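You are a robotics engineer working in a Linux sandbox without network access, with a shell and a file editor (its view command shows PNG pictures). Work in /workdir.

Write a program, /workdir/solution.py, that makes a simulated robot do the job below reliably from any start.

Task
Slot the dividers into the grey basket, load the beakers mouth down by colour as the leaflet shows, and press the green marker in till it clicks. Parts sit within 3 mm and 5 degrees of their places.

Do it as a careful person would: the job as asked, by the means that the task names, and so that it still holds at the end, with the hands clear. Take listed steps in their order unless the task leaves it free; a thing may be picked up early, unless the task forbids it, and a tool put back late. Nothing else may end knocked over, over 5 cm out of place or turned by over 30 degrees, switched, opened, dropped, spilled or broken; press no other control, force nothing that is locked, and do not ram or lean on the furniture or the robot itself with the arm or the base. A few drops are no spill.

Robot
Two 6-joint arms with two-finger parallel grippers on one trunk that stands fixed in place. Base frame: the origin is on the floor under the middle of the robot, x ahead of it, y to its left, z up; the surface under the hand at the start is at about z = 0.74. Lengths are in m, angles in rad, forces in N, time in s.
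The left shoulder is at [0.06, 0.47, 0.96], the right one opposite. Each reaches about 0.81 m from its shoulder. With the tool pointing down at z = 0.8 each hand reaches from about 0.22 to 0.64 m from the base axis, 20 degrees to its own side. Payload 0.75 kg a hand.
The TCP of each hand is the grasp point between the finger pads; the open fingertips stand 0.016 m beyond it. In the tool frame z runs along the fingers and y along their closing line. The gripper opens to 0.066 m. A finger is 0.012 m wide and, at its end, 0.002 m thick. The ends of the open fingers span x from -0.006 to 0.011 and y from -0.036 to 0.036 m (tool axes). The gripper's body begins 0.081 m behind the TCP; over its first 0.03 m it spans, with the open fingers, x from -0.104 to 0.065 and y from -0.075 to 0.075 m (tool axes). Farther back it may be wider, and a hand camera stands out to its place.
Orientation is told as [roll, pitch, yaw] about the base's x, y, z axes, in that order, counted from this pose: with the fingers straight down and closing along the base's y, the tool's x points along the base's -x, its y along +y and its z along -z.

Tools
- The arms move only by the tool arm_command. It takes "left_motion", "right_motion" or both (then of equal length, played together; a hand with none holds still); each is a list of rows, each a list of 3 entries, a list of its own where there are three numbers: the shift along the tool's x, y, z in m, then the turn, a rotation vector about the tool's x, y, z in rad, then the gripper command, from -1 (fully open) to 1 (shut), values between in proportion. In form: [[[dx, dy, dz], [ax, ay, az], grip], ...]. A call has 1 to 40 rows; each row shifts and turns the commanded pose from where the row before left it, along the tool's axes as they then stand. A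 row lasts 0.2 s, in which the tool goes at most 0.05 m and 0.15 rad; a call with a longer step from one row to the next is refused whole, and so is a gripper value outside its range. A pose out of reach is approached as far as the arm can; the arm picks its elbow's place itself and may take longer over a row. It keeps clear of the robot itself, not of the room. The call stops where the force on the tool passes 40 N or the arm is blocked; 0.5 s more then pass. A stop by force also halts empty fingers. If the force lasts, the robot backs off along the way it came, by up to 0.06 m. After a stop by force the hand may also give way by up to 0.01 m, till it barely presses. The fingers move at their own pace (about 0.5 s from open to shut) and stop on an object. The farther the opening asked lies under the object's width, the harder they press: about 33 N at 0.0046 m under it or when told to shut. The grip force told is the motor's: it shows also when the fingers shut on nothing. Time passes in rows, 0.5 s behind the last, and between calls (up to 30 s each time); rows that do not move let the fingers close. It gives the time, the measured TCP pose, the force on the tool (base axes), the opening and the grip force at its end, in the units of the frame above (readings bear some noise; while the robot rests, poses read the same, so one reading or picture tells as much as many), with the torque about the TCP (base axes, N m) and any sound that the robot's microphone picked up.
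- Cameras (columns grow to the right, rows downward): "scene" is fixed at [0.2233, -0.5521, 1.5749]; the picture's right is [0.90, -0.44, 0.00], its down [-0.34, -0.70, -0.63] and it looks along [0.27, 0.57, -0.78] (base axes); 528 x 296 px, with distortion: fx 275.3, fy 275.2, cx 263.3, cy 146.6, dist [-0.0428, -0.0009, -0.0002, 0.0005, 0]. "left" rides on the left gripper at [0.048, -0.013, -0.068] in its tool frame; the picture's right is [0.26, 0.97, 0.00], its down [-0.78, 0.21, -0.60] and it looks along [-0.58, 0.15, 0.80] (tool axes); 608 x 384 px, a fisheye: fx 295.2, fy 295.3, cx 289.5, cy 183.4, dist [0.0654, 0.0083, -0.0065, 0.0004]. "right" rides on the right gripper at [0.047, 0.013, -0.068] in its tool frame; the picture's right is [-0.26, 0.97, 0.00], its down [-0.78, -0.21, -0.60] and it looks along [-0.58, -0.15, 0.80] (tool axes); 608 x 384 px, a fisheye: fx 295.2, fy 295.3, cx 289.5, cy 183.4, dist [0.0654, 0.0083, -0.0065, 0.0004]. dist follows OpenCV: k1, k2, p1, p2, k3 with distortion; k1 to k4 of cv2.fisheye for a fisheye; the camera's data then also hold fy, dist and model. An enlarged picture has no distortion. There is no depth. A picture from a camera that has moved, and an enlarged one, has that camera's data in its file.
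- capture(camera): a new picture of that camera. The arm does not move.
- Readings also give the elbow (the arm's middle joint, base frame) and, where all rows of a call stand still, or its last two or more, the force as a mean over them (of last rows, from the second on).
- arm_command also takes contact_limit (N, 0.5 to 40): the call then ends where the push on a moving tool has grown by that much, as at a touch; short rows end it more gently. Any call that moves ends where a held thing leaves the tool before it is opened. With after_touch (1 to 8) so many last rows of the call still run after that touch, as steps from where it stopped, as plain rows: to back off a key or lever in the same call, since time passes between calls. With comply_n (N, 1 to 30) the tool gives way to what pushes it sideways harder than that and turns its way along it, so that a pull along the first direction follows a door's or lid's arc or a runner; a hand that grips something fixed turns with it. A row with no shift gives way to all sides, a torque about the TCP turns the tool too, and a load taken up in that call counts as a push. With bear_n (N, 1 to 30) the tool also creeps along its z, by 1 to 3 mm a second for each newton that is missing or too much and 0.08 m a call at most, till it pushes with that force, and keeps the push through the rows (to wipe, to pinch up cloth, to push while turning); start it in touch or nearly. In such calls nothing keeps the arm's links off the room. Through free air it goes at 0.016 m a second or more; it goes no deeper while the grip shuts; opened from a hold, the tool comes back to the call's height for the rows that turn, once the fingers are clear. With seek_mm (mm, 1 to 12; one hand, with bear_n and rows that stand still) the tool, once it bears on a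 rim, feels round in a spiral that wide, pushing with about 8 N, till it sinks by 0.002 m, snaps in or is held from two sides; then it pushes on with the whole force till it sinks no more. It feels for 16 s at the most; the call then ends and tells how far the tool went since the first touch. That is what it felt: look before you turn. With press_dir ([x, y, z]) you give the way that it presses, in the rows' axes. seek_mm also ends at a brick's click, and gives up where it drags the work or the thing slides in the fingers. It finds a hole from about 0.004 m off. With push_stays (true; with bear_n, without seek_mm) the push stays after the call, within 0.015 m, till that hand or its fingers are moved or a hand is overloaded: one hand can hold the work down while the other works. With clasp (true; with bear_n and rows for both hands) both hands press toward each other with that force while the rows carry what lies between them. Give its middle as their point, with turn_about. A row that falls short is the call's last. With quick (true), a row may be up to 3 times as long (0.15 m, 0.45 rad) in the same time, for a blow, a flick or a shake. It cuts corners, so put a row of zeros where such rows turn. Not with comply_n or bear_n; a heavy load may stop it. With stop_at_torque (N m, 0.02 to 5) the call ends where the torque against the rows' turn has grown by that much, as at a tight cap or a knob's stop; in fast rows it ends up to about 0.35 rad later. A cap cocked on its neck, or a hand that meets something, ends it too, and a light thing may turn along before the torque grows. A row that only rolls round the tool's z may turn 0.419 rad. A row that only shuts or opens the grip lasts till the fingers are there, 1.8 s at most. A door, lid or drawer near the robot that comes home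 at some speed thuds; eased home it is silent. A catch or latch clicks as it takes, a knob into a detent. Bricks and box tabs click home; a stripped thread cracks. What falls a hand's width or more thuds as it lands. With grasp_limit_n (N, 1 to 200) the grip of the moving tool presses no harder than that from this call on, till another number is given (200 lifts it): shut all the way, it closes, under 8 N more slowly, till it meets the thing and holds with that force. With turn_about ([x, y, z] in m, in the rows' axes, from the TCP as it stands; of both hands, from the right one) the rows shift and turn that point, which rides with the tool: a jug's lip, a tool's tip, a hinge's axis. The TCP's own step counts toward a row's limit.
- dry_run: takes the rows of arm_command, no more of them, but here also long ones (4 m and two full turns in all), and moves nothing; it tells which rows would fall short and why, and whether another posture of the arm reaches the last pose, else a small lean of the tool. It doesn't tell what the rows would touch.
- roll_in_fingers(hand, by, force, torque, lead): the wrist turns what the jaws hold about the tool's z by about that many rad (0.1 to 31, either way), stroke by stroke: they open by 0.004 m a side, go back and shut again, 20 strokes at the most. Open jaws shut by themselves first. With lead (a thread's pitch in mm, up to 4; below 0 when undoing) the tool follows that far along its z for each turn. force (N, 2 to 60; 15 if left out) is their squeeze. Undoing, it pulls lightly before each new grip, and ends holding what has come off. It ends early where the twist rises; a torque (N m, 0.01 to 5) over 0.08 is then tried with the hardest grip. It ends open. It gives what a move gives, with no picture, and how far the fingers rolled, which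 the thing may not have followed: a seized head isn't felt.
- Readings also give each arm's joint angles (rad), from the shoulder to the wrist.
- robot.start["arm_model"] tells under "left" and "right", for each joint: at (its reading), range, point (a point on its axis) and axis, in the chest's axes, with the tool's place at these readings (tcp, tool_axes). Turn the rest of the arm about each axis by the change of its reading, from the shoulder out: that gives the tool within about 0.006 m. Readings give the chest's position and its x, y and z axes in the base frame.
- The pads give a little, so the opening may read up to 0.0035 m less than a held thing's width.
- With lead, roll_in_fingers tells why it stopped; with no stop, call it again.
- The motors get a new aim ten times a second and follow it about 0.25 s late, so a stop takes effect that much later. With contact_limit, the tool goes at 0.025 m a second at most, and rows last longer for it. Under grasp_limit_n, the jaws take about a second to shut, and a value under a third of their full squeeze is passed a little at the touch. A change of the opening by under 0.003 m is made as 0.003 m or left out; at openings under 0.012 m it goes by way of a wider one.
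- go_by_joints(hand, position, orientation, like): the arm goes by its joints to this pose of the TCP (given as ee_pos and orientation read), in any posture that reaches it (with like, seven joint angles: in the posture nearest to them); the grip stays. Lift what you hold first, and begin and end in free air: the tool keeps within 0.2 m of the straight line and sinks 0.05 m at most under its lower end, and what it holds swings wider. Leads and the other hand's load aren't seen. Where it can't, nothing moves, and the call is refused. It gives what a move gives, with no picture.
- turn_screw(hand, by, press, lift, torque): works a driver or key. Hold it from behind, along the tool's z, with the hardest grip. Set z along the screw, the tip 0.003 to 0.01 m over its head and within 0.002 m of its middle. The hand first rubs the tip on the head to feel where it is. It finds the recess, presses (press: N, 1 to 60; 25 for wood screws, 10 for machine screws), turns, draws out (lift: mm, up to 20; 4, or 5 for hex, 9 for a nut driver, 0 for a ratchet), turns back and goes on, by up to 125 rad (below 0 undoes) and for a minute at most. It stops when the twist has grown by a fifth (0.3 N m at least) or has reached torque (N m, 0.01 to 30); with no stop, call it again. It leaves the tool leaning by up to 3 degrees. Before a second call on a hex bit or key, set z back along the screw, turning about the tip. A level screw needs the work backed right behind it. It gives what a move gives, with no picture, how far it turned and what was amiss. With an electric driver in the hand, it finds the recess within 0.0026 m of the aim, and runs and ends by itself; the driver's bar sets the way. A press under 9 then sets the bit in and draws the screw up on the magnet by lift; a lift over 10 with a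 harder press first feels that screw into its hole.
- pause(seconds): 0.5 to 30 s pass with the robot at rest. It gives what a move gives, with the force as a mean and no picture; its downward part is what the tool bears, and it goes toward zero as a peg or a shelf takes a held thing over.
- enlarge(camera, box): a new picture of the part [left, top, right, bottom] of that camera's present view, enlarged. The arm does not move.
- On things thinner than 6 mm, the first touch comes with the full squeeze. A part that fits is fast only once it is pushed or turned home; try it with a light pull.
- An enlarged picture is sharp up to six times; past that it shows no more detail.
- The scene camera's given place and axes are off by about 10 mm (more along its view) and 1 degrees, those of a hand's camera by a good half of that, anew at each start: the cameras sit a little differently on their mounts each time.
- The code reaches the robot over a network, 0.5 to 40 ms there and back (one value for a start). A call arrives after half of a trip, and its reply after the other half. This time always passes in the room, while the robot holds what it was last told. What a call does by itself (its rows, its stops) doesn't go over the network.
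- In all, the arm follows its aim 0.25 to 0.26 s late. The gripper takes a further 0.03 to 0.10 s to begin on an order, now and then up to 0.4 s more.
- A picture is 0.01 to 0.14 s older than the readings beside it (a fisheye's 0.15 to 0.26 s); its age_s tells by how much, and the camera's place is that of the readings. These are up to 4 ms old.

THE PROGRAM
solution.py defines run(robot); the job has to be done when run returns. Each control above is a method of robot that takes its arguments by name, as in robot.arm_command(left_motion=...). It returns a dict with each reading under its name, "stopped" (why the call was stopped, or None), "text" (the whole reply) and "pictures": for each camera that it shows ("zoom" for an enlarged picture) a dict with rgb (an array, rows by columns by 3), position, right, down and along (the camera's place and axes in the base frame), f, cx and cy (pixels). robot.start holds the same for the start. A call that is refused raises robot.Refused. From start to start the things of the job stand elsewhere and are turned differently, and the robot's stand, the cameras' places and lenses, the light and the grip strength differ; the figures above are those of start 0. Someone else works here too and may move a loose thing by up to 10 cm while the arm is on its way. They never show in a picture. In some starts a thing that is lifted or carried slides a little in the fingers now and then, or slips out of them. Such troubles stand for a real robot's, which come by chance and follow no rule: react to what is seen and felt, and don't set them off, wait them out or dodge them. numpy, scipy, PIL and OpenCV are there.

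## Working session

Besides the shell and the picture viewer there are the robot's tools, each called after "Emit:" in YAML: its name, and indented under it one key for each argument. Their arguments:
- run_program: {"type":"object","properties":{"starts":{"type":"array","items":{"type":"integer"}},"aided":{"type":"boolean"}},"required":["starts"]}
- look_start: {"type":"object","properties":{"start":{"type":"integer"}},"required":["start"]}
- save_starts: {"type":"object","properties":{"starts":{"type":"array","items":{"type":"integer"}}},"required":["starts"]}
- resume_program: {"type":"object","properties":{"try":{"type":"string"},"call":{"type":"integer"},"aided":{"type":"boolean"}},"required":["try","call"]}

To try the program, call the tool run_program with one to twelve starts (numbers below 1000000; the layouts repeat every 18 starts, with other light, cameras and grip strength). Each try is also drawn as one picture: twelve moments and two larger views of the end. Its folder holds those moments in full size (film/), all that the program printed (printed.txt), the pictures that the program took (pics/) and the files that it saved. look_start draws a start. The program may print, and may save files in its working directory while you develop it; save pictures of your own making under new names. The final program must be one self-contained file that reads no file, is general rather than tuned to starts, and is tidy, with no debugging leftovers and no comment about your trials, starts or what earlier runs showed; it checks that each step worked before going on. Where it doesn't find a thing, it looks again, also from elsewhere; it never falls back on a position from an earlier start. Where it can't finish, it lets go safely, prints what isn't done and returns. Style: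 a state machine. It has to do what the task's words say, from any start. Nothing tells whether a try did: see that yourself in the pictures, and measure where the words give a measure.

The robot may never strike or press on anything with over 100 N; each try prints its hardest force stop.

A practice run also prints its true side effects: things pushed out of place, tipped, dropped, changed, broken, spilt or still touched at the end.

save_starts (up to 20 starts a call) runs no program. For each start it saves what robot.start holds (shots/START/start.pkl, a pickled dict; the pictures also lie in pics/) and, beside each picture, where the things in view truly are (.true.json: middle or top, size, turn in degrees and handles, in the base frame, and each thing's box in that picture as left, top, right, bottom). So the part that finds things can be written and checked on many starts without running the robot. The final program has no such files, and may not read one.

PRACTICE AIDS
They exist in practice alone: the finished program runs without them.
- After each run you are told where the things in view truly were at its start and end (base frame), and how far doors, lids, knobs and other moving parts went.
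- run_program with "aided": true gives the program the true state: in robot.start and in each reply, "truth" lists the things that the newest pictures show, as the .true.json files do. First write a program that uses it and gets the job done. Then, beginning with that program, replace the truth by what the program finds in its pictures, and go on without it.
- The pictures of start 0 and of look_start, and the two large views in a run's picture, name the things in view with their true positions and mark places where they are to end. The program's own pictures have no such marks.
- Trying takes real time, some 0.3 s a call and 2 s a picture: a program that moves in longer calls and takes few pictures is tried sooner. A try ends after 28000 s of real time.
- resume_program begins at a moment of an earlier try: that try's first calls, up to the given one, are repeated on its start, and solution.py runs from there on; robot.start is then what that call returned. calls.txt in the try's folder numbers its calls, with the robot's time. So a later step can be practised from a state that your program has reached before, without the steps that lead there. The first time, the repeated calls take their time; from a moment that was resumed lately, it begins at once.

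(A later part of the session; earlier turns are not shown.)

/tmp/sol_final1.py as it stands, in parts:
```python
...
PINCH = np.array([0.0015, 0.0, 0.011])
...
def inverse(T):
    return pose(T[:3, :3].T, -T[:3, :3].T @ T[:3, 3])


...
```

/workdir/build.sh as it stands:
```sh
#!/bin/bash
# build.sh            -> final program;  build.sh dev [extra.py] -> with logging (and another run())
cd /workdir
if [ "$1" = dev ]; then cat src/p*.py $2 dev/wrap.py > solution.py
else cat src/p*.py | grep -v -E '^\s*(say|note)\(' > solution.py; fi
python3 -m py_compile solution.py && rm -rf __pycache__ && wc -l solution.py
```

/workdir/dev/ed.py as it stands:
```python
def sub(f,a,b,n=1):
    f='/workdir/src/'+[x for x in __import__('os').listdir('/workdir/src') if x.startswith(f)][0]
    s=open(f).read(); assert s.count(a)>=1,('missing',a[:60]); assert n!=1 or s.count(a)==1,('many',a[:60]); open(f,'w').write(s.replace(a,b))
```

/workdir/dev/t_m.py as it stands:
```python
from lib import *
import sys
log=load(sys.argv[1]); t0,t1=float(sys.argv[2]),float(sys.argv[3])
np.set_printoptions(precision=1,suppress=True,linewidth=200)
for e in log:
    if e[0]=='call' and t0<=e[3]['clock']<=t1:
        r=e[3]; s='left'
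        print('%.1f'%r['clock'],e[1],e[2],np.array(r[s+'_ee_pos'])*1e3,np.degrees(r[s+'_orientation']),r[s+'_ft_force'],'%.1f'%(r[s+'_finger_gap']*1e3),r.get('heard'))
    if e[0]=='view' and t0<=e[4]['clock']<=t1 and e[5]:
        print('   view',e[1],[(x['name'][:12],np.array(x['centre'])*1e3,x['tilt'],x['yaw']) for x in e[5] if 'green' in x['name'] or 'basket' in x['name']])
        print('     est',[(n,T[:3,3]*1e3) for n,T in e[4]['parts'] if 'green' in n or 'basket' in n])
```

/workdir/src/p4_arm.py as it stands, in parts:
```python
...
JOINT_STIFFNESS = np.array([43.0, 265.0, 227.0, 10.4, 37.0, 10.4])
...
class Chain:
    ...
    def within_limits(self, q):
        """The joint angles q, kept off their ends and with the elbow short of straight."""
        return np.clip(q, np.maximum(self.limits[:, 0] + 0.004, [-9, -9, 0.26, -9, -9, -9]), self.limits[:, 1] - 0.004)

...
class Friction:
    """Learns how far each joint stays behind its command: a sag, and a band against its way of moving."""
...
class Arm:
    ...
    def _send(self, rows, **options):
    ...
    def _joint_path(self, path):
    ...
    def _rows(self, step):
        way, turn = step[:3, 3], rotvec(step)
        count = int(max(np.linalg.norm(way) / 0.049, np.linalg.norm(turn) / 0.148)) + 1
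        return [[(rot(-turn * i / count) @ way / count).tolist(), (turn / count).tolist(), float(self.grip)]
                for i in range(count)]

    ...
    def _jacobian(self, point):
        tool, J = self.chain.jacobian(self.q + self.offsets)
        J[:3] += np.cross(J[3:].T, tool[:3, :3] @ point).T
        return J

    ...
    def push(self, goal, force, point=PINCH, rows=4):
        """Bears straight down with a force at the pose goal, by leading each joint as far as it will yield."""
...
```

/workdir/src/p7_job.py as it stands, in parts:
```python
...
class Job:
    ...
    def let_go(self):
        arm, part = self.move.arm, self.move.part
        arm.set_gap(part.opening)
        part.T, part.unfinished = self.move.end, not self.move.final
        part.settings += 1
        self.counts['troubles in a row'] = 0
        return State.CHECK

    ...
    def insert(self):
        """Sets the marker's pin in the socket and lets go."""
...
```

```bash
cd /workdir; python3 - <<'E'
import sys
sys.path.insert(0,'/workdir/dev')
from ed import sub
sub('p4', """    def push(self, goal, force, point=PINCH, rows=4):
        \"\"\"Bears straight down with a force at the pose goal, by leading each joint as far as it will yield.\"\"\"
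        strain = self._jacobian(point)[2] * -force / JOINT_STIFFNESS
        lag = self.friction.lag(np.tanh(strain / Friction.BAND))
        target = self.chain.within_limits(self._joint_path([goal])[0] + strain + lag)
        poses =""", """    def push(self, goal, force, point=PINCH):
        \"\"\"Bears straight down with a force at the pose goal, by leading each joint as far as it will yield.\"\"\"
        strain = self._jacobian(point)[2] * -force / JOINT_STIFFNESS
        self._lead(self._joint_path([goal])[0] + strain + self.friction.lag(np.tanh(strain / Friction.BAND)), 4)

    def relax(self, share=1.0):
        \"\"\"Takes a share of the strain out of the joints, so that the hand does not jump when it lets go.\"\"\"
        self._lead(self.command + share * (self.q + self.friction.lag(0) - self.command), 2)

    def _lead(self, angles, rows):
        target = self.chain.within_limits(angles)
        poses =""")
sub('p4', """        return self._send(sum((self._rows(inverse(a) @ b) for a, b in zip(poses, poses[1:])), []) + self._rows(np.eye(4)))

    def relax(self):
        \"\"\"Takes the strain out of the joints, so that the hand stays where it is when it lets go.\"\"\"
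        self.push(self.tool, 0.0, rows=2)
""", """        self._send(sum((self._rows(inverse(a) @ b) for a, b in zip(poses, poses[1:])), []) + self._rows(np.eye(4)))
""")
sub('p7', """MARKER_STROKE + 0.0013:
                self.let_go()
""", """MARKER_STROKE + 0.0013:
                arm.relax(0.5)
                self.let_go()
""")
E
grep -n "\.push(" src/*.py | grep -v "^src/p4" | cut -c1-120; cd dev; python3 t_m.py 040_start1009 270 300 | grep -A1 view | cut -c1-200 | head -20; cd ..; ./build.sh dev dev/x7.py
```

```text
src/p7_job.py:371:                arm.push(goal, 4.0, middle)
src/p7_job.py:445:        arm.push(touch, force, FINGERTIP)
src/p7_job.py:448:            arm.push(shift(-(arm.miss(goal, FINGERTIP)[2] + 0.001) * UP) @ aim, force, FINGERTIP)
   view left [('grey beaker ', array([449.,  48., 766.]), 0, 105.0), ('green marker', array([555.,  77., 804.]), 2, 90.0)]
     est [('basket', array([429.8,  39.8, 740. ])), ('green marker', array([548.7,  71.3, 798. ]))]
3000 solution.py
```

Emit:
run_program:
  starts: [1041,1042,1044,1045,1046,1047,1048,1049,1050,1051,1052,1053]
  aided: true

```text
start 1041: the program ran to its end; ended at 1767 s after 1274 calls; force stops 0; side effects: none; picture: runs/041_start1041/film.png
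truly, at the start (base frame, m): grey beaker basket middle [0.532, 0.062, 0.766], turned 22.0 degrees; long black divider middle [0.521, 0.358, 0.768], turned -89.0 degrees; short white divider middle [0.573, 0.359, 0.768], turned 91.0 degrees; long black divider middle [0.625, 0.359, 0.768], turned -89.0 degrees; short white divider middle [0.677, 0.36, 0.768], turned 91.0 degrees; blue beaker middle [0.407, -0.158, 0.784], turned 61.0 degrees; blue beaker middle [0.501, -0.249, 0.784], turned 93.0 degrees; blue beaker middle [0.653, -0.324, 0.784], turned 86.0 degrees; yellow beaker middle [0.41, -0.261, 0.784], turned 85.0 degrees; yellow beaker middle [0.549, -0.355, 0.784], turned 83.0 degrees; yellow beaker middle [0.647, -0.173, 0.784], turned 92.0 degrees; red beaker middle [0.449, -0.381, 0.784], turned 65.0 degrees; red beaker middle [0.505, -0.153, 0.784], turned 82.0 degrees; red beaker middle [0.631, -0.247, 0.784], turned 90.0 degrees; green marker middle [0.373, 0.268, 0.756], turned -109.0 degrees; marker block middle [0.373, 0.268, 0.747], turned -109.0 degrees
truly, at the end (base frame, m): grey beaker basket middle [0.514, 0.086, 0.766], turned 0.0 degrees; long black divider middle [0.514, 0.135, 0.768], turned 0.0 degrees; short white divider middle [0.476, 0.099, 0.768], turned 90.0 degrees; long black divider middle [0.514, 0.065, 0.768], turned 0.0 degrees; short white divider middle [0.552, 0.1, 0.768], turned 90.0 degrees; blue beaker middle [0.516, 0.169, 0.79], turned 95.0 degrees; blue beaker middle [0.44, 0.168, 0.79], turned 139.0 degrees; blue beaker middle [0.59, 0.17, 0.79], turned 148.0 degrees; yellow beaker middle [0.59, 0.099, 0.79], turned 141.0 degrees; yellow beaker middle [0.515, 0.099, 0.79], turned 162.0 degrees; yellow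 beaker middle [0.44, 0.098, 0.79], turned 102.0 degrees; red beaker middle [0.44, 0.03, 0.79], turned 87.0 degrees; red beaker middle [0.515, 0.029, 0.79], turned 104.0 degrees; red beaker middle [0.59, 0.03, 0.79], turned -146.0 degrees; green marker middle [0.514, -0.024, 0.795], turned -8.0 degrees; black filter handle middle [0.4, 0.7, 0.765], turned -90.0 degrees
set: the blue beaker cannot be put down as it is held
set: a pose is out of the right arm's reach

start 1042: the program ran to its end; ended at 1949 s after 1399 calls; force stops 0; side effects: none; picture: runs/041_start1042/film.png
truly, at the start (base frame, m): grey beaker basket middle [0.467, 0.033, 0.766], turned -88.0 degrees; long black divider middle [0.45, 0.316, 0.768], turned -83.0 degrees; short white divider middle [0.502, 0.322, 0.768], turned 97.0 degrees; long black divider middle [0.554, 0.329, 0.768], turned -83.0 degrees; short white divider middle [0.605, 0.335, 0.768], turned 97.0 degrees; blue beaker middle [0.287, -0.149, 0.784], turned 112.0 degrees; blue beaker middle [0.414, -0.287, 0.784], turned 96.0 degrees; blue beaker middle [0.627, -0.371, 0.784], turned 81.0 degrees; yellow beaker middle [0.33, -0.282, 0.784], turned 76.0 degrees; yellow beaker middle [0.5, -0.421, 0.784], turned 113.0 degrees; yellow beaker middle [0.527, -0.148, 0.784], turned 79.0 degrees; red beaker middle [0.325, -0.388, 0.784], turned 122.0 degrees; red beaker middle [0.399, -0.19, 0.784], turned 86.0 degrees; red beaker middle [0.501, -0.266, 0.784], turned 91.0 degrees; green marker middle [0.336, 0.219, 0.756], turned -116.0 degrees; marker block middle [0.336, 0.219, 0.747], turned -116.0 degrees
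truly, at the end (base frame, m): grey beaker basket middle [0.383, 0.043, 0.766], turned -89.0 degrees; long black divider middle [0.431, 0.044, 0.768], turned -89.0 degrees; short white divider middle [0.396, 0.007, 0.768], turned -179.0 degrees; long black divider middle [0.36, 0.044, 0.768], turned -89.0 degrees; short white divider middle [0.395, 0.081, 0.768], turned -179.0 degrees; blue beaker middle [0.464, 0.12, 0.79], turned 134.0 degrees; blue beaker middle [0.467, -0.03, 0.79], turned -157.0 degrees; blue beaker middle [0.466, 0.045, 0.79], turned -168.0 degrees; yellow beaker middle [0.396, -0.03, 0.79], turned 118.0 degrees; yellow beaker middle [0.396, 0.045, 0.79], turned 159.0 degrees; yellow beaker middle [0.395, 0.119, 0.79], turned 114.0 degrees; red beaker middle [0.325, 0.117, 0.79], turned 122.0 degrees; red beaker middle [0.327, -0.031, 0.79], turned 97.0 degrees; red beaker middle [0.326, 0.043, 0.79], turned 116.0 degrees; green marker middle [0.273, 0.042, 0.794], turned -94.0 degrees; black filter handle middle [0.3, 0.65, 0.765], turned -90.0 degrees
pick: the right hand has missed the basket
set: the blue beaker cannot be put down as it is held
set: the blue beaker has left the right hand

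start 1044: the program ran to its end; ended at 2178 s after 1617 calls; force stops 0; side effects: none; picture: runs/041_start1044/film.png
truly, at the start (base frame, m): grey beaker basket middle [0.461, 0.056, 0.766], turned -72.0 degrees; long black divider middle [0.462, 0.364, 0.768], turned -78.0 degrees; short white divider middle [0.512, 0.375, 0.768], turned 102.0 degrees; long black divider middle [0.563, 0.387, 0.768], turned -78.0 degrees; short white divider middle [0.614, 0.398, 0.768], turned 102.0 degrees; blue beaker middle [0.329, -0.161, 0.784], turned 108.0 degrees; blue beaker middle [0.449, -0.258, 0.784], turned 92.0 degrees; blue beaker middle [0.608, -0.335, 0.784], turned 83.0 degrees; yellow beaker middle [0.31, -0.247, 0.784], turned 84.0 degrees; yellow beaker middle [0.465, -0.342, 0.784], turned 103.0 degrees; yellow beaker middle [0.584, -0.146, 0.784], turned 106.0 degrees; red beaker middle [0.322, -0.337, 0.784], turned 83.0 degrees; red beaker middle [0.418, -0.144, 0.784], turned 76.0 degrees; red beaker middle [0.576, -0.235, 0.784], turned 90.0 degrees; green marker middle [0.349, 0.337, 0.756], turned -118.0 degrees; marker block middle [0.349, 0.337, 0.747], turned -118.0 degrees
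truly, at the end (base frame, m): grey beaker basket middle [0.463, 0.066, 0.766], turned -73.0 degrees; long black divider middle [0.442, 0.06, 0.768], turned -73.0 degrees; short white divider middle [0.465, 0.105, 0.768], turned -163.0 degrees; long black divider middle [0.509, 0.081, 0.768], turned -73.0 degrees; short white divider middle [0.487, 0.034, 0.768], turned -163.0 degrees; blue beaker middle [0.565, 0.019, 0.79], turned 125.0 degrees; blue beaker middle [0.542, 0.091, 0.79], turned 145.0 degrees; blue beaker middle [0.521, 0.162, 0.79], turned -51.0 degrees; yellow beaker middle [0.454, 0.142, 0.79], turned 163.0 degrees; yellow beaker middle [0.498, -0.002, 0.79], turned 130.0 degrees; yellow beaker middle [0.477, 0.07, 0.79], turned 123.0 degrees; red beaker middle [0.431, -0.022, 0.79], turned 89.0 degrees; red beaker middle [0.41, 0.05, 0.79], turned 99.0 degrees; red beaker middle [0.388, 0.121, 0.79], turned 134.0 degrees; green marker middle [0.42, 0.202, 0.753], turned 158.0 degrees; marker block middle [0.349, 0.337, 0.747], turned -118.0 degrees
set: the blue beaker has left the right hand
set: the blue beaker cannot be put down as it is held
pick: the yellow beaker has left the right hand
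set: a pose is out of the right arm's reach
insert: the green marker has left the left hand
pick: the left hand has missed the green marker
pick: the left hand has missed the green marker
pick: the left hand has missed the green marker
pick: the left hand has missed the green marker
pick: the left hand has missed the green marker
pick: the left hand has missed the green marker
pick: the left hand has missed the green marker
not done: a green marker is not in its place

start 1045: the program ran to its end; ended at 1973 s after 1383 calls; force stops 0; side effects: none; picture: runs/041_start1045/film.png
truly, at the start (base frame, m): grey beaker basket middle [0.478, 0.018, 0.766], turned 82.0 degrees; long black divider middle [0.454, 0.346, 0.768], turned -97.0 degrees; short white divider middle [0.506, 0.34, 0.768], turned 83.0 degrees; long black divider middle [0.558, 0.334, 0.768], turned -97.0 degrees; short white divider middle [0.609, 0.328, 0.768], turned 83.0 degrees; blue beaker middle [0.39, -0.197, 0.784], turned 83.0 degrees; blue beaker middle [0.54, -0.296, 0.784], turned 101.0 degrees; blue beaker middle [0.728, -0.345, 0.784], turned 103.0 degrees; yellow beaker middle [0.421, -0.283, 0.784], turned 116.0 degrees; yellow beaker middle [0.571, -0.39, 0.784], turned 109.0 degrees; yellow beaker middle [0.632, -0.209, 0.784], turned 65.0 degrees; red beaker middle [0.39, -0.381, 0.784], turned 93.0 degrees; red beaker middle [0.536, -0.174, 0.784], turned 68.0 degrees; red beaker middle [0.631, -0.293, 0.784], turned 94.0 degrees; green marker middle [0.352, 0.251, 0.756], turned -51.0 degrees; marker block middle [0.352, 0.251, 0.747], turned -51.0 degrees
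truly, at the end (base frame, m): grey beaker basket middle [0.449, 0.047, 0.766], turned 99.0 degrees; long black divider middle [0.401, 0.04, 0.768], turned -82.0 degrees; short white divider middle [0.431, 0.082, 0.768], turned -171.0 degrees; long black divider middle [0.471, 0.05, 0.768], turned -82.0 degrees; short white divider middle [0.442, 0.008, 0.768], turned -172.0 degrees; blue beaker middle [0.379, -0.039, 0.79], turned 58.0 degrees; blue beaker middle [0.367, 0.034, 0.79], turned 109.0 degrees; blue beaker middle [0.357, 0.109, 0.79], turned 168.0 degrees; yellow beaker middle [0.448, -0.029, 0.79], turned 147.0 degrees; yellow beaker middle [0.426, 0.119, 0.79], turned 37.0 degrees; yellow beaker middle [0.437, 0.045, 0.79], turned 97.0 degrees; red beaker middle [0.496, 0.13, 0.79], turned -135.0 degrees; red beaker middle [0.517, -0.018, 0.79], turned 76.0 degrees; red beaker middle [0.506, 0.055, 0.79], turned 125.0 degrees; green marker middle [0.558, 0.064, 0.795], turned 172.0 degrees; handle block middle [0.4, 0.65, 0.747], turned -90.0 degrees
set: the blue beaker cannot be put down as it is held
pick: the blue beaker has left the right hand

start 1046: the program ran to its end; ended at 1633 s after 1172 calls; force stops 0; side effects: none; picture: runs/041_start1046/film.png
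truly, at the start (base frame, m): grey beaker basket middle [0.463, 0.072, 0.766], turned -12.0 degrees; long black divider middle [0.468, 0.375, 0.768], turned -98.0 degrees; short white divider middle [0.519, 0.368, 0.768], turned 82.0 degrees; long black divider middle [0.571, 0.361, 0.768], turned -98.0 degrees; short white divider middle [0.622, 0.354, 0.768], turned 82.0 degrees; blue beaker middle [0.324, -0.151, 0.784], turned 68.0 degrees; blue beaker middle [0.463, -0.245, 0.784], turned 58.0 degrees; blue beaker middle [0.668, -0.354, 0.784], turned 114.0 degrees; yellow beaker middle [0.343, -0.236, 0.784], turned 84.0 degrees; yellow beaker middle [0.484, -0.375, 0.784], turned 100.0 degrees; yellow beaker middle [0.578, -0.131, 0.784], turned 84.0 degrees; red beaker middle [0.346, -0.371, 0.784], turned 122.0 degrees; red beaker middle [0.444, -0.152, 0.784], turned 89.0 degrees; red beaker middle [0.562, -0.271, 0.784], turned 112.0 degrees; green marker middle [0.365, 0.322, 0.756], turned -79.0 degrees; marker block middle [0.365, 0.322, 0.747], turned -79.0 degrees
truly, at the end (base frame, m): grey beaker basket middle [0.461, 0.073, 0.766], turned -12.0 degrees; long black divider middle [0.471, 0.12, 0.768], turned -12.0 degrees; short white divider middle [0.427, 0.093, 0.768], turned 78.0 degrees; long black divider middle [0.456, 0.051, 0.768], turned -12.0 degrees; short white divider middle [0.5, 0.078, 0.768], turned 78.0 degrees; blue beaker middle [0.48, 0.154, 0.79], turned 101.0 degrees; blue beaker middle [0.552, 0.139, 0.79], turned 111.0 degrees; blue beaker middle [0.405, 0.169, 0.79], turned 170.0 degrees; yellow beaker middle [0.537, 0.07, 0.79], turned -15.0 degrees; yellow beaker middle [0.391, 0.101, 0.79], turned 122.0 degrees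; yellow beaker middle [0.465, 0.086, 0.79], turned 105.0 degrees; red beaker middle [0.376, 0.032, 0.79], turned 144.0 degrees; red beaker middle [0.449, 0.016, 0.79], turned 99.0 degrees; red beaker middle [0.523, 0.002, 0.79], turned 156.0 degrees; green marker middle [0.438, -0.035, 0.794], turned 22.0 degrees; marker block middle [0.365, 0.322, 0.747], turned -79.0 degrees
set: the blue beaker cannot be put down as it is held
set: a pose is out of the right arm's reach

start 1047: the program ran to its end; ended at 1659 s after 1211 calls; force stops 0; side effects: none; picture: runs/041_start1047/film.png
truly, at the start (base frame, m): grey beaker basket middle [0.482, 0.007, 0.766], turned 54.0 degrees; long black divider middle [0.454, 0.3, 0.768], turned -72.0 degrees; short white divider middle [0.503, 0.316, 0.768], turned 108.0 degrees; long black divider middle [0.553, 0.331, 0.768], turned -72.0 degrees; short white divider middle [0.602, 0.347, 0.768], turned 108.0 degrees; blue beaker middle [0.394, -0.219, 0.784], turned 100.0 degrees; blue beaker middle [0.499, -0.283, 0.784], turned 104.0 degrees; blue beaker middle [0.567, -0.374, 0.784], turned 103.0 degrees; yellow beaker middle [0.367, -0.303, 0.784], turned 89.0 degrees; yellow beaker middle [0.483, -0.414, 0.784], turned 86.0 degrees; yellow beaker middle [0.605, -0.205, 0.784], turned 94.0 degrees; red beaker middle [0.341, -0.426, 0.784], turned 78.0 degrees; red beaker middle [0.481, -0.205, 0.784], turned 90.0 degrees; red beaker middle [0.593, -0.291, 0.784], turned 95.0 degrees; green marker middle [0.295, 0.247, 0.756], turned -102.0 degrees; marker block middle [0.295, 0.247, 0.747], turned -102.0 degrees
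truly, at the end (base frame, m): grey beaker basket middle [0.486, 0.05, 0.766], turned 67.0 degrees; long black divider middle [0.507, 0.042, 0.768], turned 67.0 degrees; short white divider middle [0.489, 0.09, 0.768], turned 157.0 degrees; long black divider middle [0.443, 0.069, 0.768], turned -113.0 degrees; short white divider middle [0.46, 0.02, 0.768], turned 157.0 degrees; blue beaker middle [0.38, 0.013, 0.79], turned 111.0 degrees; blue beaker middle [0.438, 0.151, 0.79], turned 73.0 degrees; blue beaker middle [0.41, 0.083, 0.79], turned 159.0 degrees; yellow beaker middle [0.444, -0.015, 0.79], turned 77.0 degrees; yellow beaker middle [0.501, 0.125, 0.79], turned -115.0 degrees; yellow beaker middle [0.474, 0.054, 0.79], turned 137.0 degrees; red beaker middle [0.567, 0.098, 0.79], turned -166.0 degrees; red beaker middle [0.509, -0.04, 0.79], turned 81.0 degrees; red beaker middle [0.538, 0.029, 0.79], turned 152.0 degrees; green marker middle [0.588, 0.008, 0.794], turned -160.0 degrees; black filter handle middle [0.35, 0.65, 0.765], turned -90.0 degrees
set: the blue beaker cannot be put down as it is held

start 1048: the program ran to its end; ended at 1733 s after 1238 calls; force stops 0; side effects: none; picture: runs/041_start1048/film.png
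truly, at the start (base frame, m): grey beaker basket middle [0.509, 0.138, 0.766], turned 172.0 degrees; long black divider middle [0.457, 0.449, 0.768], turned -80.0 degrees; short white divider middle [0.508, 0.458, 0.768], turned 100.0 degrees; long black divider middle [0.559, 0.467, 0.768], turned -80.0 degrees; short white divider middle [0.611, 0.477, 0.768], turned 100.0 degrees; blue beaker middle [0.378, -0.052, 0.784], turned 108.0 degrees; blue beaker middle [0.481, -0.139, 0.784], turned 90.0 degrees; blue beaker middle [0.693, -0.144, 0.784], turned 90.0 degrees; yellow beaker middle [0.311, -0.16, 0.784], turned 102.0 degrees; yellow beaker middle [0.508, -0.252, 0.784], turned 65.0 degrees; yellow beaker middle [0.575, -0.059, 0.784], turned 98.0 degrees; red beaker middle [0.393, -0.27, 0.784], turned 113.0 degrees; red beaker middle [0.478, -0.062, 0.784], turned 86.0 degrees; red beaker middle [0.59, -0.143, 0.784], turned 101.0 degrees; green marker middle [0.319, 0.339, 0.756], turned -105.0 degrees; marker block middle [0.319, 0.339, 0.747], turned -105.0 degrees
truly, at the end (base frame, m): grey beaker basket middle [0.512, 0.141, 0.766], turned 174.0 degrees; long black divider middle [0.514, 0.164, 0.768], turned -6.0 degrees; short white divider middle [0.472, 0.133, 0.768], turned 84.0 degrees; long black divider middle [0.506, 0.094, 0.768], turned -6.0 degrees; short white divider middle [0.547, 0.125, 0.768], turned 84.0 degrees; blue beaker middle [0.578, 0.051, 0.79], turned -94.0 degrees; blue beaker middle [0.427, 0.066, 0.79], turned 105.0 degrees; blue beaker middle [0.503, 0.059, 0.79], turned 117.0 degrees; yellow beaker middle [0.585, 0.121, 0.79], turned 140.0 degrees; yellow beaker middle [0.511, 0.128, 0.79], turned -85.0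 degrees; yellow beaker middle [0.436, 0.137, 0.79], turned 147.0 degrees; red beaker middle [0.517, 0.198, 0.79], turned 49.0 degrees; red beaker middle [0.593, 0.19, 0.79], turned 113.0 degrees; red beaker middle [0.444, 0.206, 0.79], turned 141.0 degrees; green marker middle [0.524, 0.251, 0.795], turned -156.0 degrees; marker block middle [0.318, 0.339, 0.747], turned -105.0 degrees
set: the blue beaker cannot be put down as it is held

start 1049: the program ran to its end; ended at 1873 s after 1371 calls; force stops 0; side effects: none; picture: runs/041_start1049/film.png
truly, at the start (base frame, m): grey beaker basket middle [0.499, 0.048, 0.766], turned -171.0 degrees; long black divider middle [0.494, 0.383, 0.768], turned -112.0 degrees; short white divider middle [0.542, 0.363, 0.768], turned 68.0 degrees; long black divider middle [0.59, 0.344, 0.768], turned -112.0 degrees; short white divider middle [0.638, 0.324, 0.768], turned 68.0 degrees; blue beaker middle [0.366, -0.167, 0.784], turned 83.0 degrees; blue beaker middle [0.471, -0.239, 0.784], turned 87.0 degrees; blue beaker middle [0.583, -0.379, 0.784], turned 70.0 degrees; yellow beaker middle [0.337, -0.253, 0.784], turned 76.0 degrees; yellow beaker middle [0.465, -0.377, 0.784], turned 84.0 degrees; yellow beaker middle [0.571, -0.167, 0.784], turned 90.0 degrees; red beaker middle [0.386, -0.352, 0.784], turned 82.0 degrees; red beaker middle [0.467, -0.156, 0.784], turned 116.0 degrees; red beaker middle [0.683, -0.25, 0.784], turned 105.0 degrees; green marker middle [0.307, 0.18, 0.756], turned -94.0 degrees; marker block middle [0.307, 0.18, 0.747], turned -94.0 degrees
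truly, at the end (base frame, m): grey beaker basket middle [0.475, 0.152, 0.766], turned -174.0 degrees; long black divider middle [0.481, 0.104, 0.768], turned -174.0 degrees; short white divider middle [0.513, 0.144, 0.768], turned -84.0 degrees; long black divider middle [0.473, 0.174, 0.768], turned -174.0 degrees; short white divider middle [0.44, 0.135, 0.768], turned 96.0 degrees; blue beaker middle [0.559, 0.077, 0.79], turned 134.0 degrees; blue beaker middle [0.409, 0.062, 0.79], turned 103.0 degrees; blue beaker middle [0.484, 0.07, 0.79], turned 36.0 degrees; yellow beaker middle [0.551, 0.147, 0.79], turned 67.0 degrees; yellow beaker middle [0.476, 0.139, 0.79], turned 157.0 degrees; yellow beaker middle [0.402, 0.132, 0.79], turned 130.0 degrees; red beaker middle [0.544, 0.217, 0.79], turned -133.0 degrees; red beaker middle [0.395, 0.2, 0.79], turned 163.0 degrees; red beaker middle [0.468, 0.209, 0.79], turned 167.0 degrees; green marker middle [0.463, 0.261, 0.795], turned -120.0 degrees; steel baffle middle [0.515, 0.631, 0.749], turned -90.0 degrees
set: the blue beaker cannot be put down as it is held

start 1050: the program ran to its end; ended at 1778 s after 1271 calls; force stops 0; side effects: none; picture: runs/041_start1050/film.png
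truly, at the start (base frame, m): grey beaker basket middle [0.513, 0.161, 0.766], turned -156.0 degrees; long black divider middle [0.417, 0.459, 0.768], turned -83.0 degrees; short white divider middle [0.469, 0.465, 0.768], turned 97.0 degrees; long black divider middle [0.52, 0.472, 0.768], turned -83.0 degrees; short white divider middle [0.572, 0.478, 0.768], turned 97.0 degrees; blue beaker middle [0.308, -0.052, 0.784], turned 74.0 degrees; blue beaker middle [0.5, -0.154, 0.784], turned 83.0 degrees; blue beaker middle [0.563, -0.278, 0.784], turned 107.0 degrees; yellow beaker middle [0.369, -0.16, 0.784], turned 77.0 degrees; yellow beaker middle [0.466, -0.257, 0.784], turned 104.0 degrees; yellow beaker middle [0.563, -0.062, 0.784], turned 67.0 degrees; red beaker middle [0.383, -0.264, 0.784], turned 80.0 degrees; red beaker middle [0.474, -0.048, 0.784], turned 86.0 degrees; red beaker middle [0.605, -0.175, 0.784], turned 102.0 degrees; green marker middle [0.297, 0.299, 0.756], turned -85.0 degrees; marker block middle [0.297, 0.299, 0.747], turned -85.0 degrees
truly, at the end (base frame, m): grey beaker basket middle [0.514, 0.16, 0.766], turned -156.0 degrees; long black divider middle [0.505, 0.179, 0.768], turned 24.0 degrees; short white divider middle [0.485, 0.132, 0.768], turned 114.0 degrees; long black divider middle [0.534, 0.115, 0.768], turned 24.0 degrees; short white divider middle [0.554, 0.162, 0.768], turned 114.0 degrees; blue beaker middle [0.616, 0.113, 0.79], turned 120.0 degrees; blue beaker middle [0.478, 0.054, 0.79], turned 93.0 degrees; blue beaker middle [0.547, 0.083, 0.79], turned 123.0 degrees; yellow beaker middle [0.45, 0.117, 0.79], turned 100.0 degrees; yellow beaker middle [0.519, 0.147, 0.79], turned 48.0 degrees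; yellow beaker middle [0.588, 0.177, 0.79], turned 126.0 degrees; red beaker middle [0.422, 0.182, 0.79], turned 126.0 degrees; red beaker middle [0.561, 0.241, 0.79], turned 143.0 degrees; red beaker middle [0.491, 0.211, 0.79], turned 148.0 degrees; green marker middle [0.47, 0.26, 0.795], turned -96.0 degrees; divider stand middle [0.493, 0.468, 0.75], turned -83.0 degrees
set: the blue beaker cannot be put down as it is held
set: the yellow beaker has left the right hand

start 1051: the program ran to its end; ended at 1082 s after 807 calls; force stops 0; side effects: none; picture: runs/041_start1051/film.png
truly, at the start (base frame, m): grey beaker basket middle [0.524, 0.048, 0.766], turned -110.0 degrees; long black divider middle [0.426, 0.365, 0.768], turned -105.0 degrees; short white divider middle [0.476, 0.351, 0.768], turned 75.0 degrees; long black divider middle [0.527, 0.338, 0.768], turned -105.0 degrees; short white divider middle [0.577, 0.324, 0.768], turned 75.0 degrees; blue beaker middle [0.316, -0.143, 0.784], turned 112.0 degrees; blue beaker middle [0.466, -0.25, 0.784], turned 86.0 degrees; blue beaker middle [0.678, -0.263, 0.784], turned 76.0 degrees; yellow beaker middle [0.355, -0.234, 0.784], turned 86.0 degrees; yellow beaker middle [0.467, -0.371, 0.784], turned 74.0 degrees; yellow beaker middle [0.591, -0.164, 0.784], turned 77.0 degrees; red beaker middle [0.335, -0.359, 0.784], turned 100.0 degrees; red beaker middle [0.458, -0.161, 0.784], turned 104.0 degrees; red beaker middle [0.57, -0.297, 0.784], turned 79.0 degrees; green marker middle [0.321, 0.321, 0.756], turned -92.0 degrees; marker block middle [0.321, 0.321, 0.747], turned -92.0 degrees
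truly, at the end (base frame, m): grey beaker basket middle [0.482, 0.048, 0.766], turned -91.0 degrees; long black divider middle [0.46, 0.048, 0.768], turned -91.0 degrees; short white divider middle [0.495, 0.085, 0.768], turned 179.0 degrees; long black divider middle [0.53, 0.047, 0.768], turned -91.0 degrees; short white divider middle [0.494, 0.01, 0.768], turned 179.0 degrees; blue beaker middle [0.074, -0.164, 0.09], turned 58.0 degrees; blue beaker middle [0.566, 0.122, 0.79], turned 135.0 degrees; blue beaker middle [0.564, -0.029, 0.79], turned 98.0 degrees; yellow beaker middle [0.355, -0.234, 0.784], turned 86.0 degrees; yellow beaker middle [0.467, -0.371, 0.784], turned 74.0 degrees; yellow beaker middle [0.591, -0.164, 0.784], turned 77.0 degrees; red beaker middle [0.335, -0.359, 0.784], turned 100.0 degrees; red beaker middle [0.458, -0.161, 0.784], turned 104.0 degrees; red beaker middle [0.57, -0.297, 0.784], turned 79.0 degrees; green marker middle [0.321, 0.321, 0.756], turned -92.0 degrees; marker block middle [0.321, 0.321, 0.747], turned -92.0 degrees
set: the blue beaker cannot be put down as it is held
set: the blue beaker has left the left hand
not done: a blue beaker is not in its place
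not done: a yellow beaker is not in its place
not done: a yellow beaker is not in its place
not done: a yellow beaker is not in its place
not done: a red beaker is not in its place
not done: a red beaker is not in its place
not done: a red beaker is not in its place
not done: a green marker is not in its place

start 1052: the program ran to its end; ended at 1608 s after 1176 calls; force stops 0; side effects: none; picture: runs/041_start1052/film.png
truly, at the start (base frame, m): grey beaker basket middle [0.435, 0.04, 0.766], turned -98.0 degrees; long black divider middle [0.405, 0.312, 0.768], turned -82.0 degrees; short white divider middle [0.456, 0.319, 0.768], turned 98.0 degrees; long black divider middle [0.508, 0.326, 0.768], turned -82.0 degrees; short white divider middle [0.559, 0.334, 0.768], turned 98.0 degrees; blue beaker middle [0.344, -0.203, 0.784], turned 89.0 degrees; blue beaker middle [0.448, -0.285, 0.784], turned 81.0 degrees; blue beaker middle [0.535, -0.391, 0.784], turned 81.0 degrees; yellow beaker middle [0.293, -0.3, 0.784], turned 65.0 degrees; yellow beaker middle [0.413, -0.387, 0.784], turned 100.0 degrees; yellow beaker middle [0.577, -0.153, 0.784], turned 93.0 degrees; red beaker middle [0.326, -0.427, 0.784], turned 112.0 degrees; red beaker middle [0.468, -0.207, 0.784], turned 90.0 degrees; red beaker middle [0.546, -0.264, 0.784], turned 88.0 degrees; green marker middle [0.293, 0.222, 0.756], turned -70.0 degrees; marker block middle [0.293, 0.222, 0.747], turned -70.0 degrees
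truly, at the end (base frame, m): grey beaker basket middle [0.435, 0.035, 0.766], turned -98.0 degrees; long black divider middle [0.412, 0.037, 0.768], turned -98.0 degrees; short white divider middle [0.453, 0.07, 0.768], turned 172.0 degrees; long black divider middle [0.482, 0.028, 0.768], turned -98.0 degrees; short white divider middle [0.442, -0.004, 0.768], turned 172.0 degrees; blue beaker middle [0.527, 0.097, 0.79], turned 164.0 degrees; blue beaker middle [0.506, -0.052, 0.79], turned 106.0 degrees; blue beaker middle [0.518, 0.023, 0.79], turned 107.0 degrees; yellow beaker middle [0.458, 0.107, 0.79], turned 84.0 degrees; yellow beaker middle [0.437, -0.041, 0.79], turned 126.0 degrees; yellow beaker middle [0.448, 0.033, 0.79], turned 108.0 degrees; red beaker middle [0.369, -0.032, 0.79], turned 138.0 degrees; red beaker middle [0.378, 0.042, 0.79], turned 82.0 degrees; red beaker middle [0.389, 0.118, 0.79], turned 128.0 degrees; green marker middle [0.326, 0.05, 0.795], turned -68.0 degrees; steel baffle middle [0.465, 0.581, 0.749], turned -90.0 degrees
pick: the blue beaker has left the right hand
set: the blue beaker cannot be put down as it is held
set: a pose is out of the right arm's reach

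start 1053: the program ran to its end; ended at 1949 s after 1414 calls; force stops 0; side effects: none; picture: runs/041_start1053/film.png
truly, at the start (base frame, m): grey beaker basket middle [0.529, 0.044, 0.766], turned 161.0 degrees; long black divider middle [0.546, 0.354, 0.768], turned -82.0 degrees; short white divider middle [0.597, 0.361, 0.768], turned 98.0 degrees; long black divider middle [0.648, 0.369, 0.768], turned -82.0 degrees; short white divider middle [0.7, 0.376, 0.768], turned 98.0 degrees; blue beaker middle [0.362, -0.162, 0.784], turned 106.0 degrees; blue beaker middle [0.525, -0.247, 0.784], turned 119.0 degrees; blue beaker middle [0.693, -0.323, 0.784], turned 87.0 degrees; yellow beaker middle [0.403, -0.246, 0.784], turned 83.0 degrees; yellow beaker middle [0.551, -0.364, 0.784], turned 106.0 degrees; yellow beaker middle [0.627, -0.173, 0.784], turned 93.0 degrees; red beaker middle [0.429, -0.389, 0.784], turned 97.0 degrees; red beaker middle [0.531, -0.155, 0.784], turned 90.0 degrees; red beaker middle [0.749, -0.197, 0.784], turned 93.0 degrees; green marker middle [0.442, 0.291, 0.756], turned -111.0 degrees; marker block middle [0.442, 0.291, 0.747], turned -111.0 degrees
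truly, at the end (base frame, m): grey beaker basket middle [0.51, 0.039, 0.766], turned 179.0 degrees; long black divider middle [0.51, 0.061, 0.768], turned -1.0 degrees; short white divider middle [0.472, 0.026, 0.768], turned 89.0 degrees; long black divider middle [0.509, -0.009, 0.768], turned -1.0 degrees; short white divider middle [0.548, 0.026, 0.768], turned 89.0 degrees; blue beaker middle [0.433, -0.043, 0.79], turned 116.0 degrees; blue beaker middle [0.509, -0.043, 0.79], turned 152.0 degrees; blue beaker middle [0.583, -0.045, 0.79], turned 105.0 degrees; yellow beaker middle [0.585, 0.023, 0.79], turned 100.0 degrees; yellow beaker middle [0.434, 0.028, 0.79], turned 161.0 degrees; yellow beaker middle [0.509, 0.026, 0.79], turned 148.0 degrees; red beaker middle [0.587, 0.095, 0.79], turned 46.0 degrees; red beaker middle [0.511, 0.096, 0.79], turned 78.0 degrees; red beaker middle [0.436, 0.098, 0.79], turned -120.0 degrees; green marker middle [0.512, 0.149, 0.795], turned -146.0 degrees; marker block middle [0.442, 0.291, 0.747], turned -111.0 degrees
set: the blue beaker cannot be put down as it is held
set: the red beaker has left the right hand
```

```bash
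cd /workdir; grep -h TRUTH runs/041*/say.txt; grep -c UNEXP runs/041*/say.txt | grep -v ':0'; grep -h leaning runs/041*/say.txt | awk '{printf "%.2f ", $3}'; echo; awk '/move .* green marker/{f=1} f' runs/041_start1044/say.txt | cut -c1-170 | head -40; echo; grep -n "TROUBLE\|thud\|move " runs/041_start1051/say.txt | cut -c1-170 | tail -12
```

```text
   0.0 TRUTH 1.0 1.0 1.1 0.5 1.4 2.0 1.4 1.4 1.0 1.0 1.4 1.0 1.4 0.5
   0.0 TRUTH 0.2 1.7 1.4 0.4 0.9 0.6 0.6 0.8 1.8 2.2 0.3 1.0 2.0 1.0
   0.0 TRUTH 1.0 0.4 0.6 0.8 0.6 0.8 0.8 0.7 1.6 0.6 1.4 1.6 0.7 ?
   0.0 TRUTH 0.8 0.5 0.7 0.1 1.1 0.0 1.9 0.2 0.8 1.6 0.2 1.2 2.4 0.6
   0.0 TRUTH 0.1 0.6 0.4 0.5 0.8 1.8 0.6 0.7 1.3 0.1 0.9 1.3 0.6 0.7
   0.0 TRUTH 1.2 1.0 0.5 0.8 0.5 0.7 1.0 1.3 1.1 2.5 1.3 1.4 1.5 1.3
   0.0 TRUTH 1.2 1.2 1.7 1.3 0.4 0.6 1.8 0.8 0.4 1.1 0.5 1.0 0.8 0.9/3
   0.0 TRUTH 1.0 0.3 0.9 1.2 0.8 0.6 0.4 0.1 0.4 0.8 0.6 1.1 1.0 0.8/2
   0.0 TRUTH 1.2 1.1 0.9 1.4 1.7 1.4 1.3 1.6 1.2 1.0 2.3 1.1 0.5 1.0
   0.0 TRUTH 0.2 0.4 0.4 0.7 0.5 ? 0.6 ? ? ? ? ? ? ?
   0.0 TRUTH 0.6 1.6 0.7 0.3 1.0 0.9 1.4 0.6 0.2 0.4 0.8 1.1 1.1 0.6/2
   0.0 TRUTH 0.2 0.4 0.7 1.0 0.6 1.1 0.6 1.7 0.8 1.0 1.1 0.0 0.7 0.5/2
0.02 0.01 0.01 0.01 0.02 0.03 0.03 0.01 0.01 0.01 0.00 0.02 0.03 0.03 0.02 0.02 0.02 0.06 0.06 0.06 0.05 0.10 0.10 0.00 0.00 0.01 0.02 0.02 0.02 0.03 0.03 0.01 0.00 0.00 0.00 0.01 0.01 0.01 0.00 0.01 0.01 0.01 0.02 0.02 0.02 0.01 0.01 0.01 0.01 0.01 0.01 0.00 0.01 0.01 0.01 0.02 0.02 0.02 0.01 0.01 0.01 0.00 0.00 0.00 0.01 0.01 0.01 0.01 0.01 0.01 0.01 0.01 0.00 0.01 0.01 0.07 0.07 0.07 0.00 0.00 0.00 0.01 0.01 0.01 0.00 0.00 0.00 0.01 0.04 0.06 0.06 0.02 0.02 0.02 0.00 0.00 0.00 0.01 0.01 0.01 0.02 0.02 0.02 0.01 0.01 0.01 0.00 0.00 0.00 0.04 0.04 0.04 0.01 0.00 0.00 0.01 0.01 0.01 0.01 0.02 0.02 0.01 0.01 0.01 0.01 0.03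 0.03 0.03 0.01 0.00 0.00 0.01 0.01 0.01 0.01 0.01 0.01 0.00 0.01 0.01 0.01 0.00 0.09 0.10 0.10 0.00 0.00 0.00 0.02 0.02 0.02 0.01 0.01 0.01 0.01 0.01 0.01 0.01 0.01 0.03 0.03 0.03 0.01 0.01 0.01 0.01 0.01 0.01 
1812.0 move left green marker from [347.2  338.86 754.  ] to [355.25  36.38 792.  ] final tilt 0.00
1812.0 PICK
1823.9   sight green marker 1.00 124 [1. 1.] [ 0.6  -0.11  0.    0.    0.   -0.  ] True
1828.2   settle 2 [1.28 1.37 1.51]
1833.4   settle 4 [-0.09  0.27  0.18]
1834.3   gap 20.299999999999997 [ 0.4  -0.3   0.17 -0.88 -2.24  3.54]
1835.9 INSERT
1841.0   [left_ heard: thud | stopped in row 7 (left hand): the held thing left the tool; the commanded pose is now the measured one]
1841.0 TROUBLE the green marker has left the left hand 
1841.0 RECOVER
1846.9   basket left 0.77 184 [-0.1  -0.37 -0.47 -2.7  -0.46 -1.55]
1846.9 CHOOSE
1846.9 INSPECT
1850.3   basket left 0.87 113 [-0.53  0.04 -1.56  0.04  1.21  0.82]
1850.3   sight blue beaker 0.95 152 [1. 1.] [ 0.16 -0.02  0.    0.    0.    0.  ] True
1850.3   sight blue beaker 0.84 97 [1. 1.] [ 0.33 -0.19  0.    0.    0.   -0.  ] True
1850.3   sight red beaker 0.89 54 [1. 1.] [-0.21 -0.07  0.    0.    0.   -0.  ] True
1850.3   sight yellow beaker 0.53 61 [1. 1.] [-0.22 -0.43  0.    0.    0.   -0.  ] False
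1853.8   basket left 0.85 184 [ 0.04  0.13 -0.96 -2.37 -0.28 -1.12]
1853.8   sight green marker 0.65 80 [1. 1.] [-0.39  1.47  0.    0.    0.   -0.  ] True
1853.8 found green marker [417.19 204.04 754.  ]
1853.8   sight yellow beaker 0.88 148 [1. 1.] [-0.04 -0.08  0.    0.    0.   -0.  ] True
1853.8   sight red beaker 0.85 142 [1. 1.] [-0.1  -0.16  0.    0.    0.   -0.  ] True
1853.8   sight yellow beaker 0.94 118 [1. 1.] [-0.12 -0.31  0.    0.    0.   -0.01] True
1858.7   basket left 0.87 94 [ 0.17  0.7  -0.85 -1.27  0.69  2.82]
1858.7   sight blue beaker 0.90 111 [1. 1.] [-0.09 -0.25  0.    0.    0.    0.  ] True
1858.7   sight yellow beaker 0.93 120 [1. 1.] [-0.3   0.23  0.    0.    0.    0.  ] True
1868.7   basket right 0.74 161 [ 0.96  0.69 -0.48  0.18 -0.33  2.21]
1868.7   sight red beaker 0.92 129 [1. 1.] [-0.15  0.21  0.    0.    0.   -0.  ] True
1868.7 CHOOSE
1868.7 move left green marker from [417.19 204.04 754.  ] to [355.73  36.2  792.  ] final tilt 0.00
1868.7 PICK
1882.0   sight yellow beaker 0.00 0 [0.79 1.  ] [-0.  0.  0.  0.  0.  0.] False
1883.4   sight green marker 1.00 124 [1. 1.] [ 0.11 -1.09  0.    0.    0.    0.01] True
1888.8   settle 3 [ 1.73  2.3  -0.07]
1894.1   settle 4 [-0.06  0.75  0.42]
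1895.1   gap 7.5 [-0.36  0.48 -0.27  2.51 -1.75  1.59]
1895.1 TROUBLE the left hand has missed the green marker 
1895.1 RECOVER
1904.4   basket left 0.77 197 [-0.59 -0.55 -0.34 -2.94  0.58 -1.92]

165: 443.1 move left white divider from [476.16 348.32 746.  ] to [497.28 104.17 746.  ] final tilt 0.00
195: 519.6 move left basket from [500.99  64.54 740.  ] to [492.05  41.56 740.  ]  tilt 0.00
204: 549.5 move right blue beaker from [ 466.53 -252.99  740.  ] to [320.   -34.63 740.  ]  tilt 0.00
211: 575.3 TROUBLE test drop
224: 609.8 move right blue beaker from [ 482.67 -280.96  740.  ] to [300.   -34.63 740.  ]  tilt 0.00
248: 655.9 move left blue beaker from [301.61 -36.44 740.  ] to [563.66 120.61 746.  ] final tilt 0.20
261: 693.3 TROUBLE the blue beaker cannot be put down as it is held 
282: 744.9 move right blue beaker from [ 676.41 -266.31  740.  ] to [562.4  -30.72 746.  ] final tilt 0.45
305: 807.6 move right blue beaker from [565.19 -30.65 746.  ] to [562.22 -30.5  746.  ] final tilt 0.45
328: 857.8 move left blue beaker from [ 314.11 -146.3   740.  ] to [563.05  44.71 746.  ] final tilt 0.45
336: 883.6   [left_ heard: thud | stopped in row 5 (left hand): the held thing left the tool; the commanded pose is now the measured one]
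337: 883.6 TROUBLE the blue beaker has left the left hand 
```

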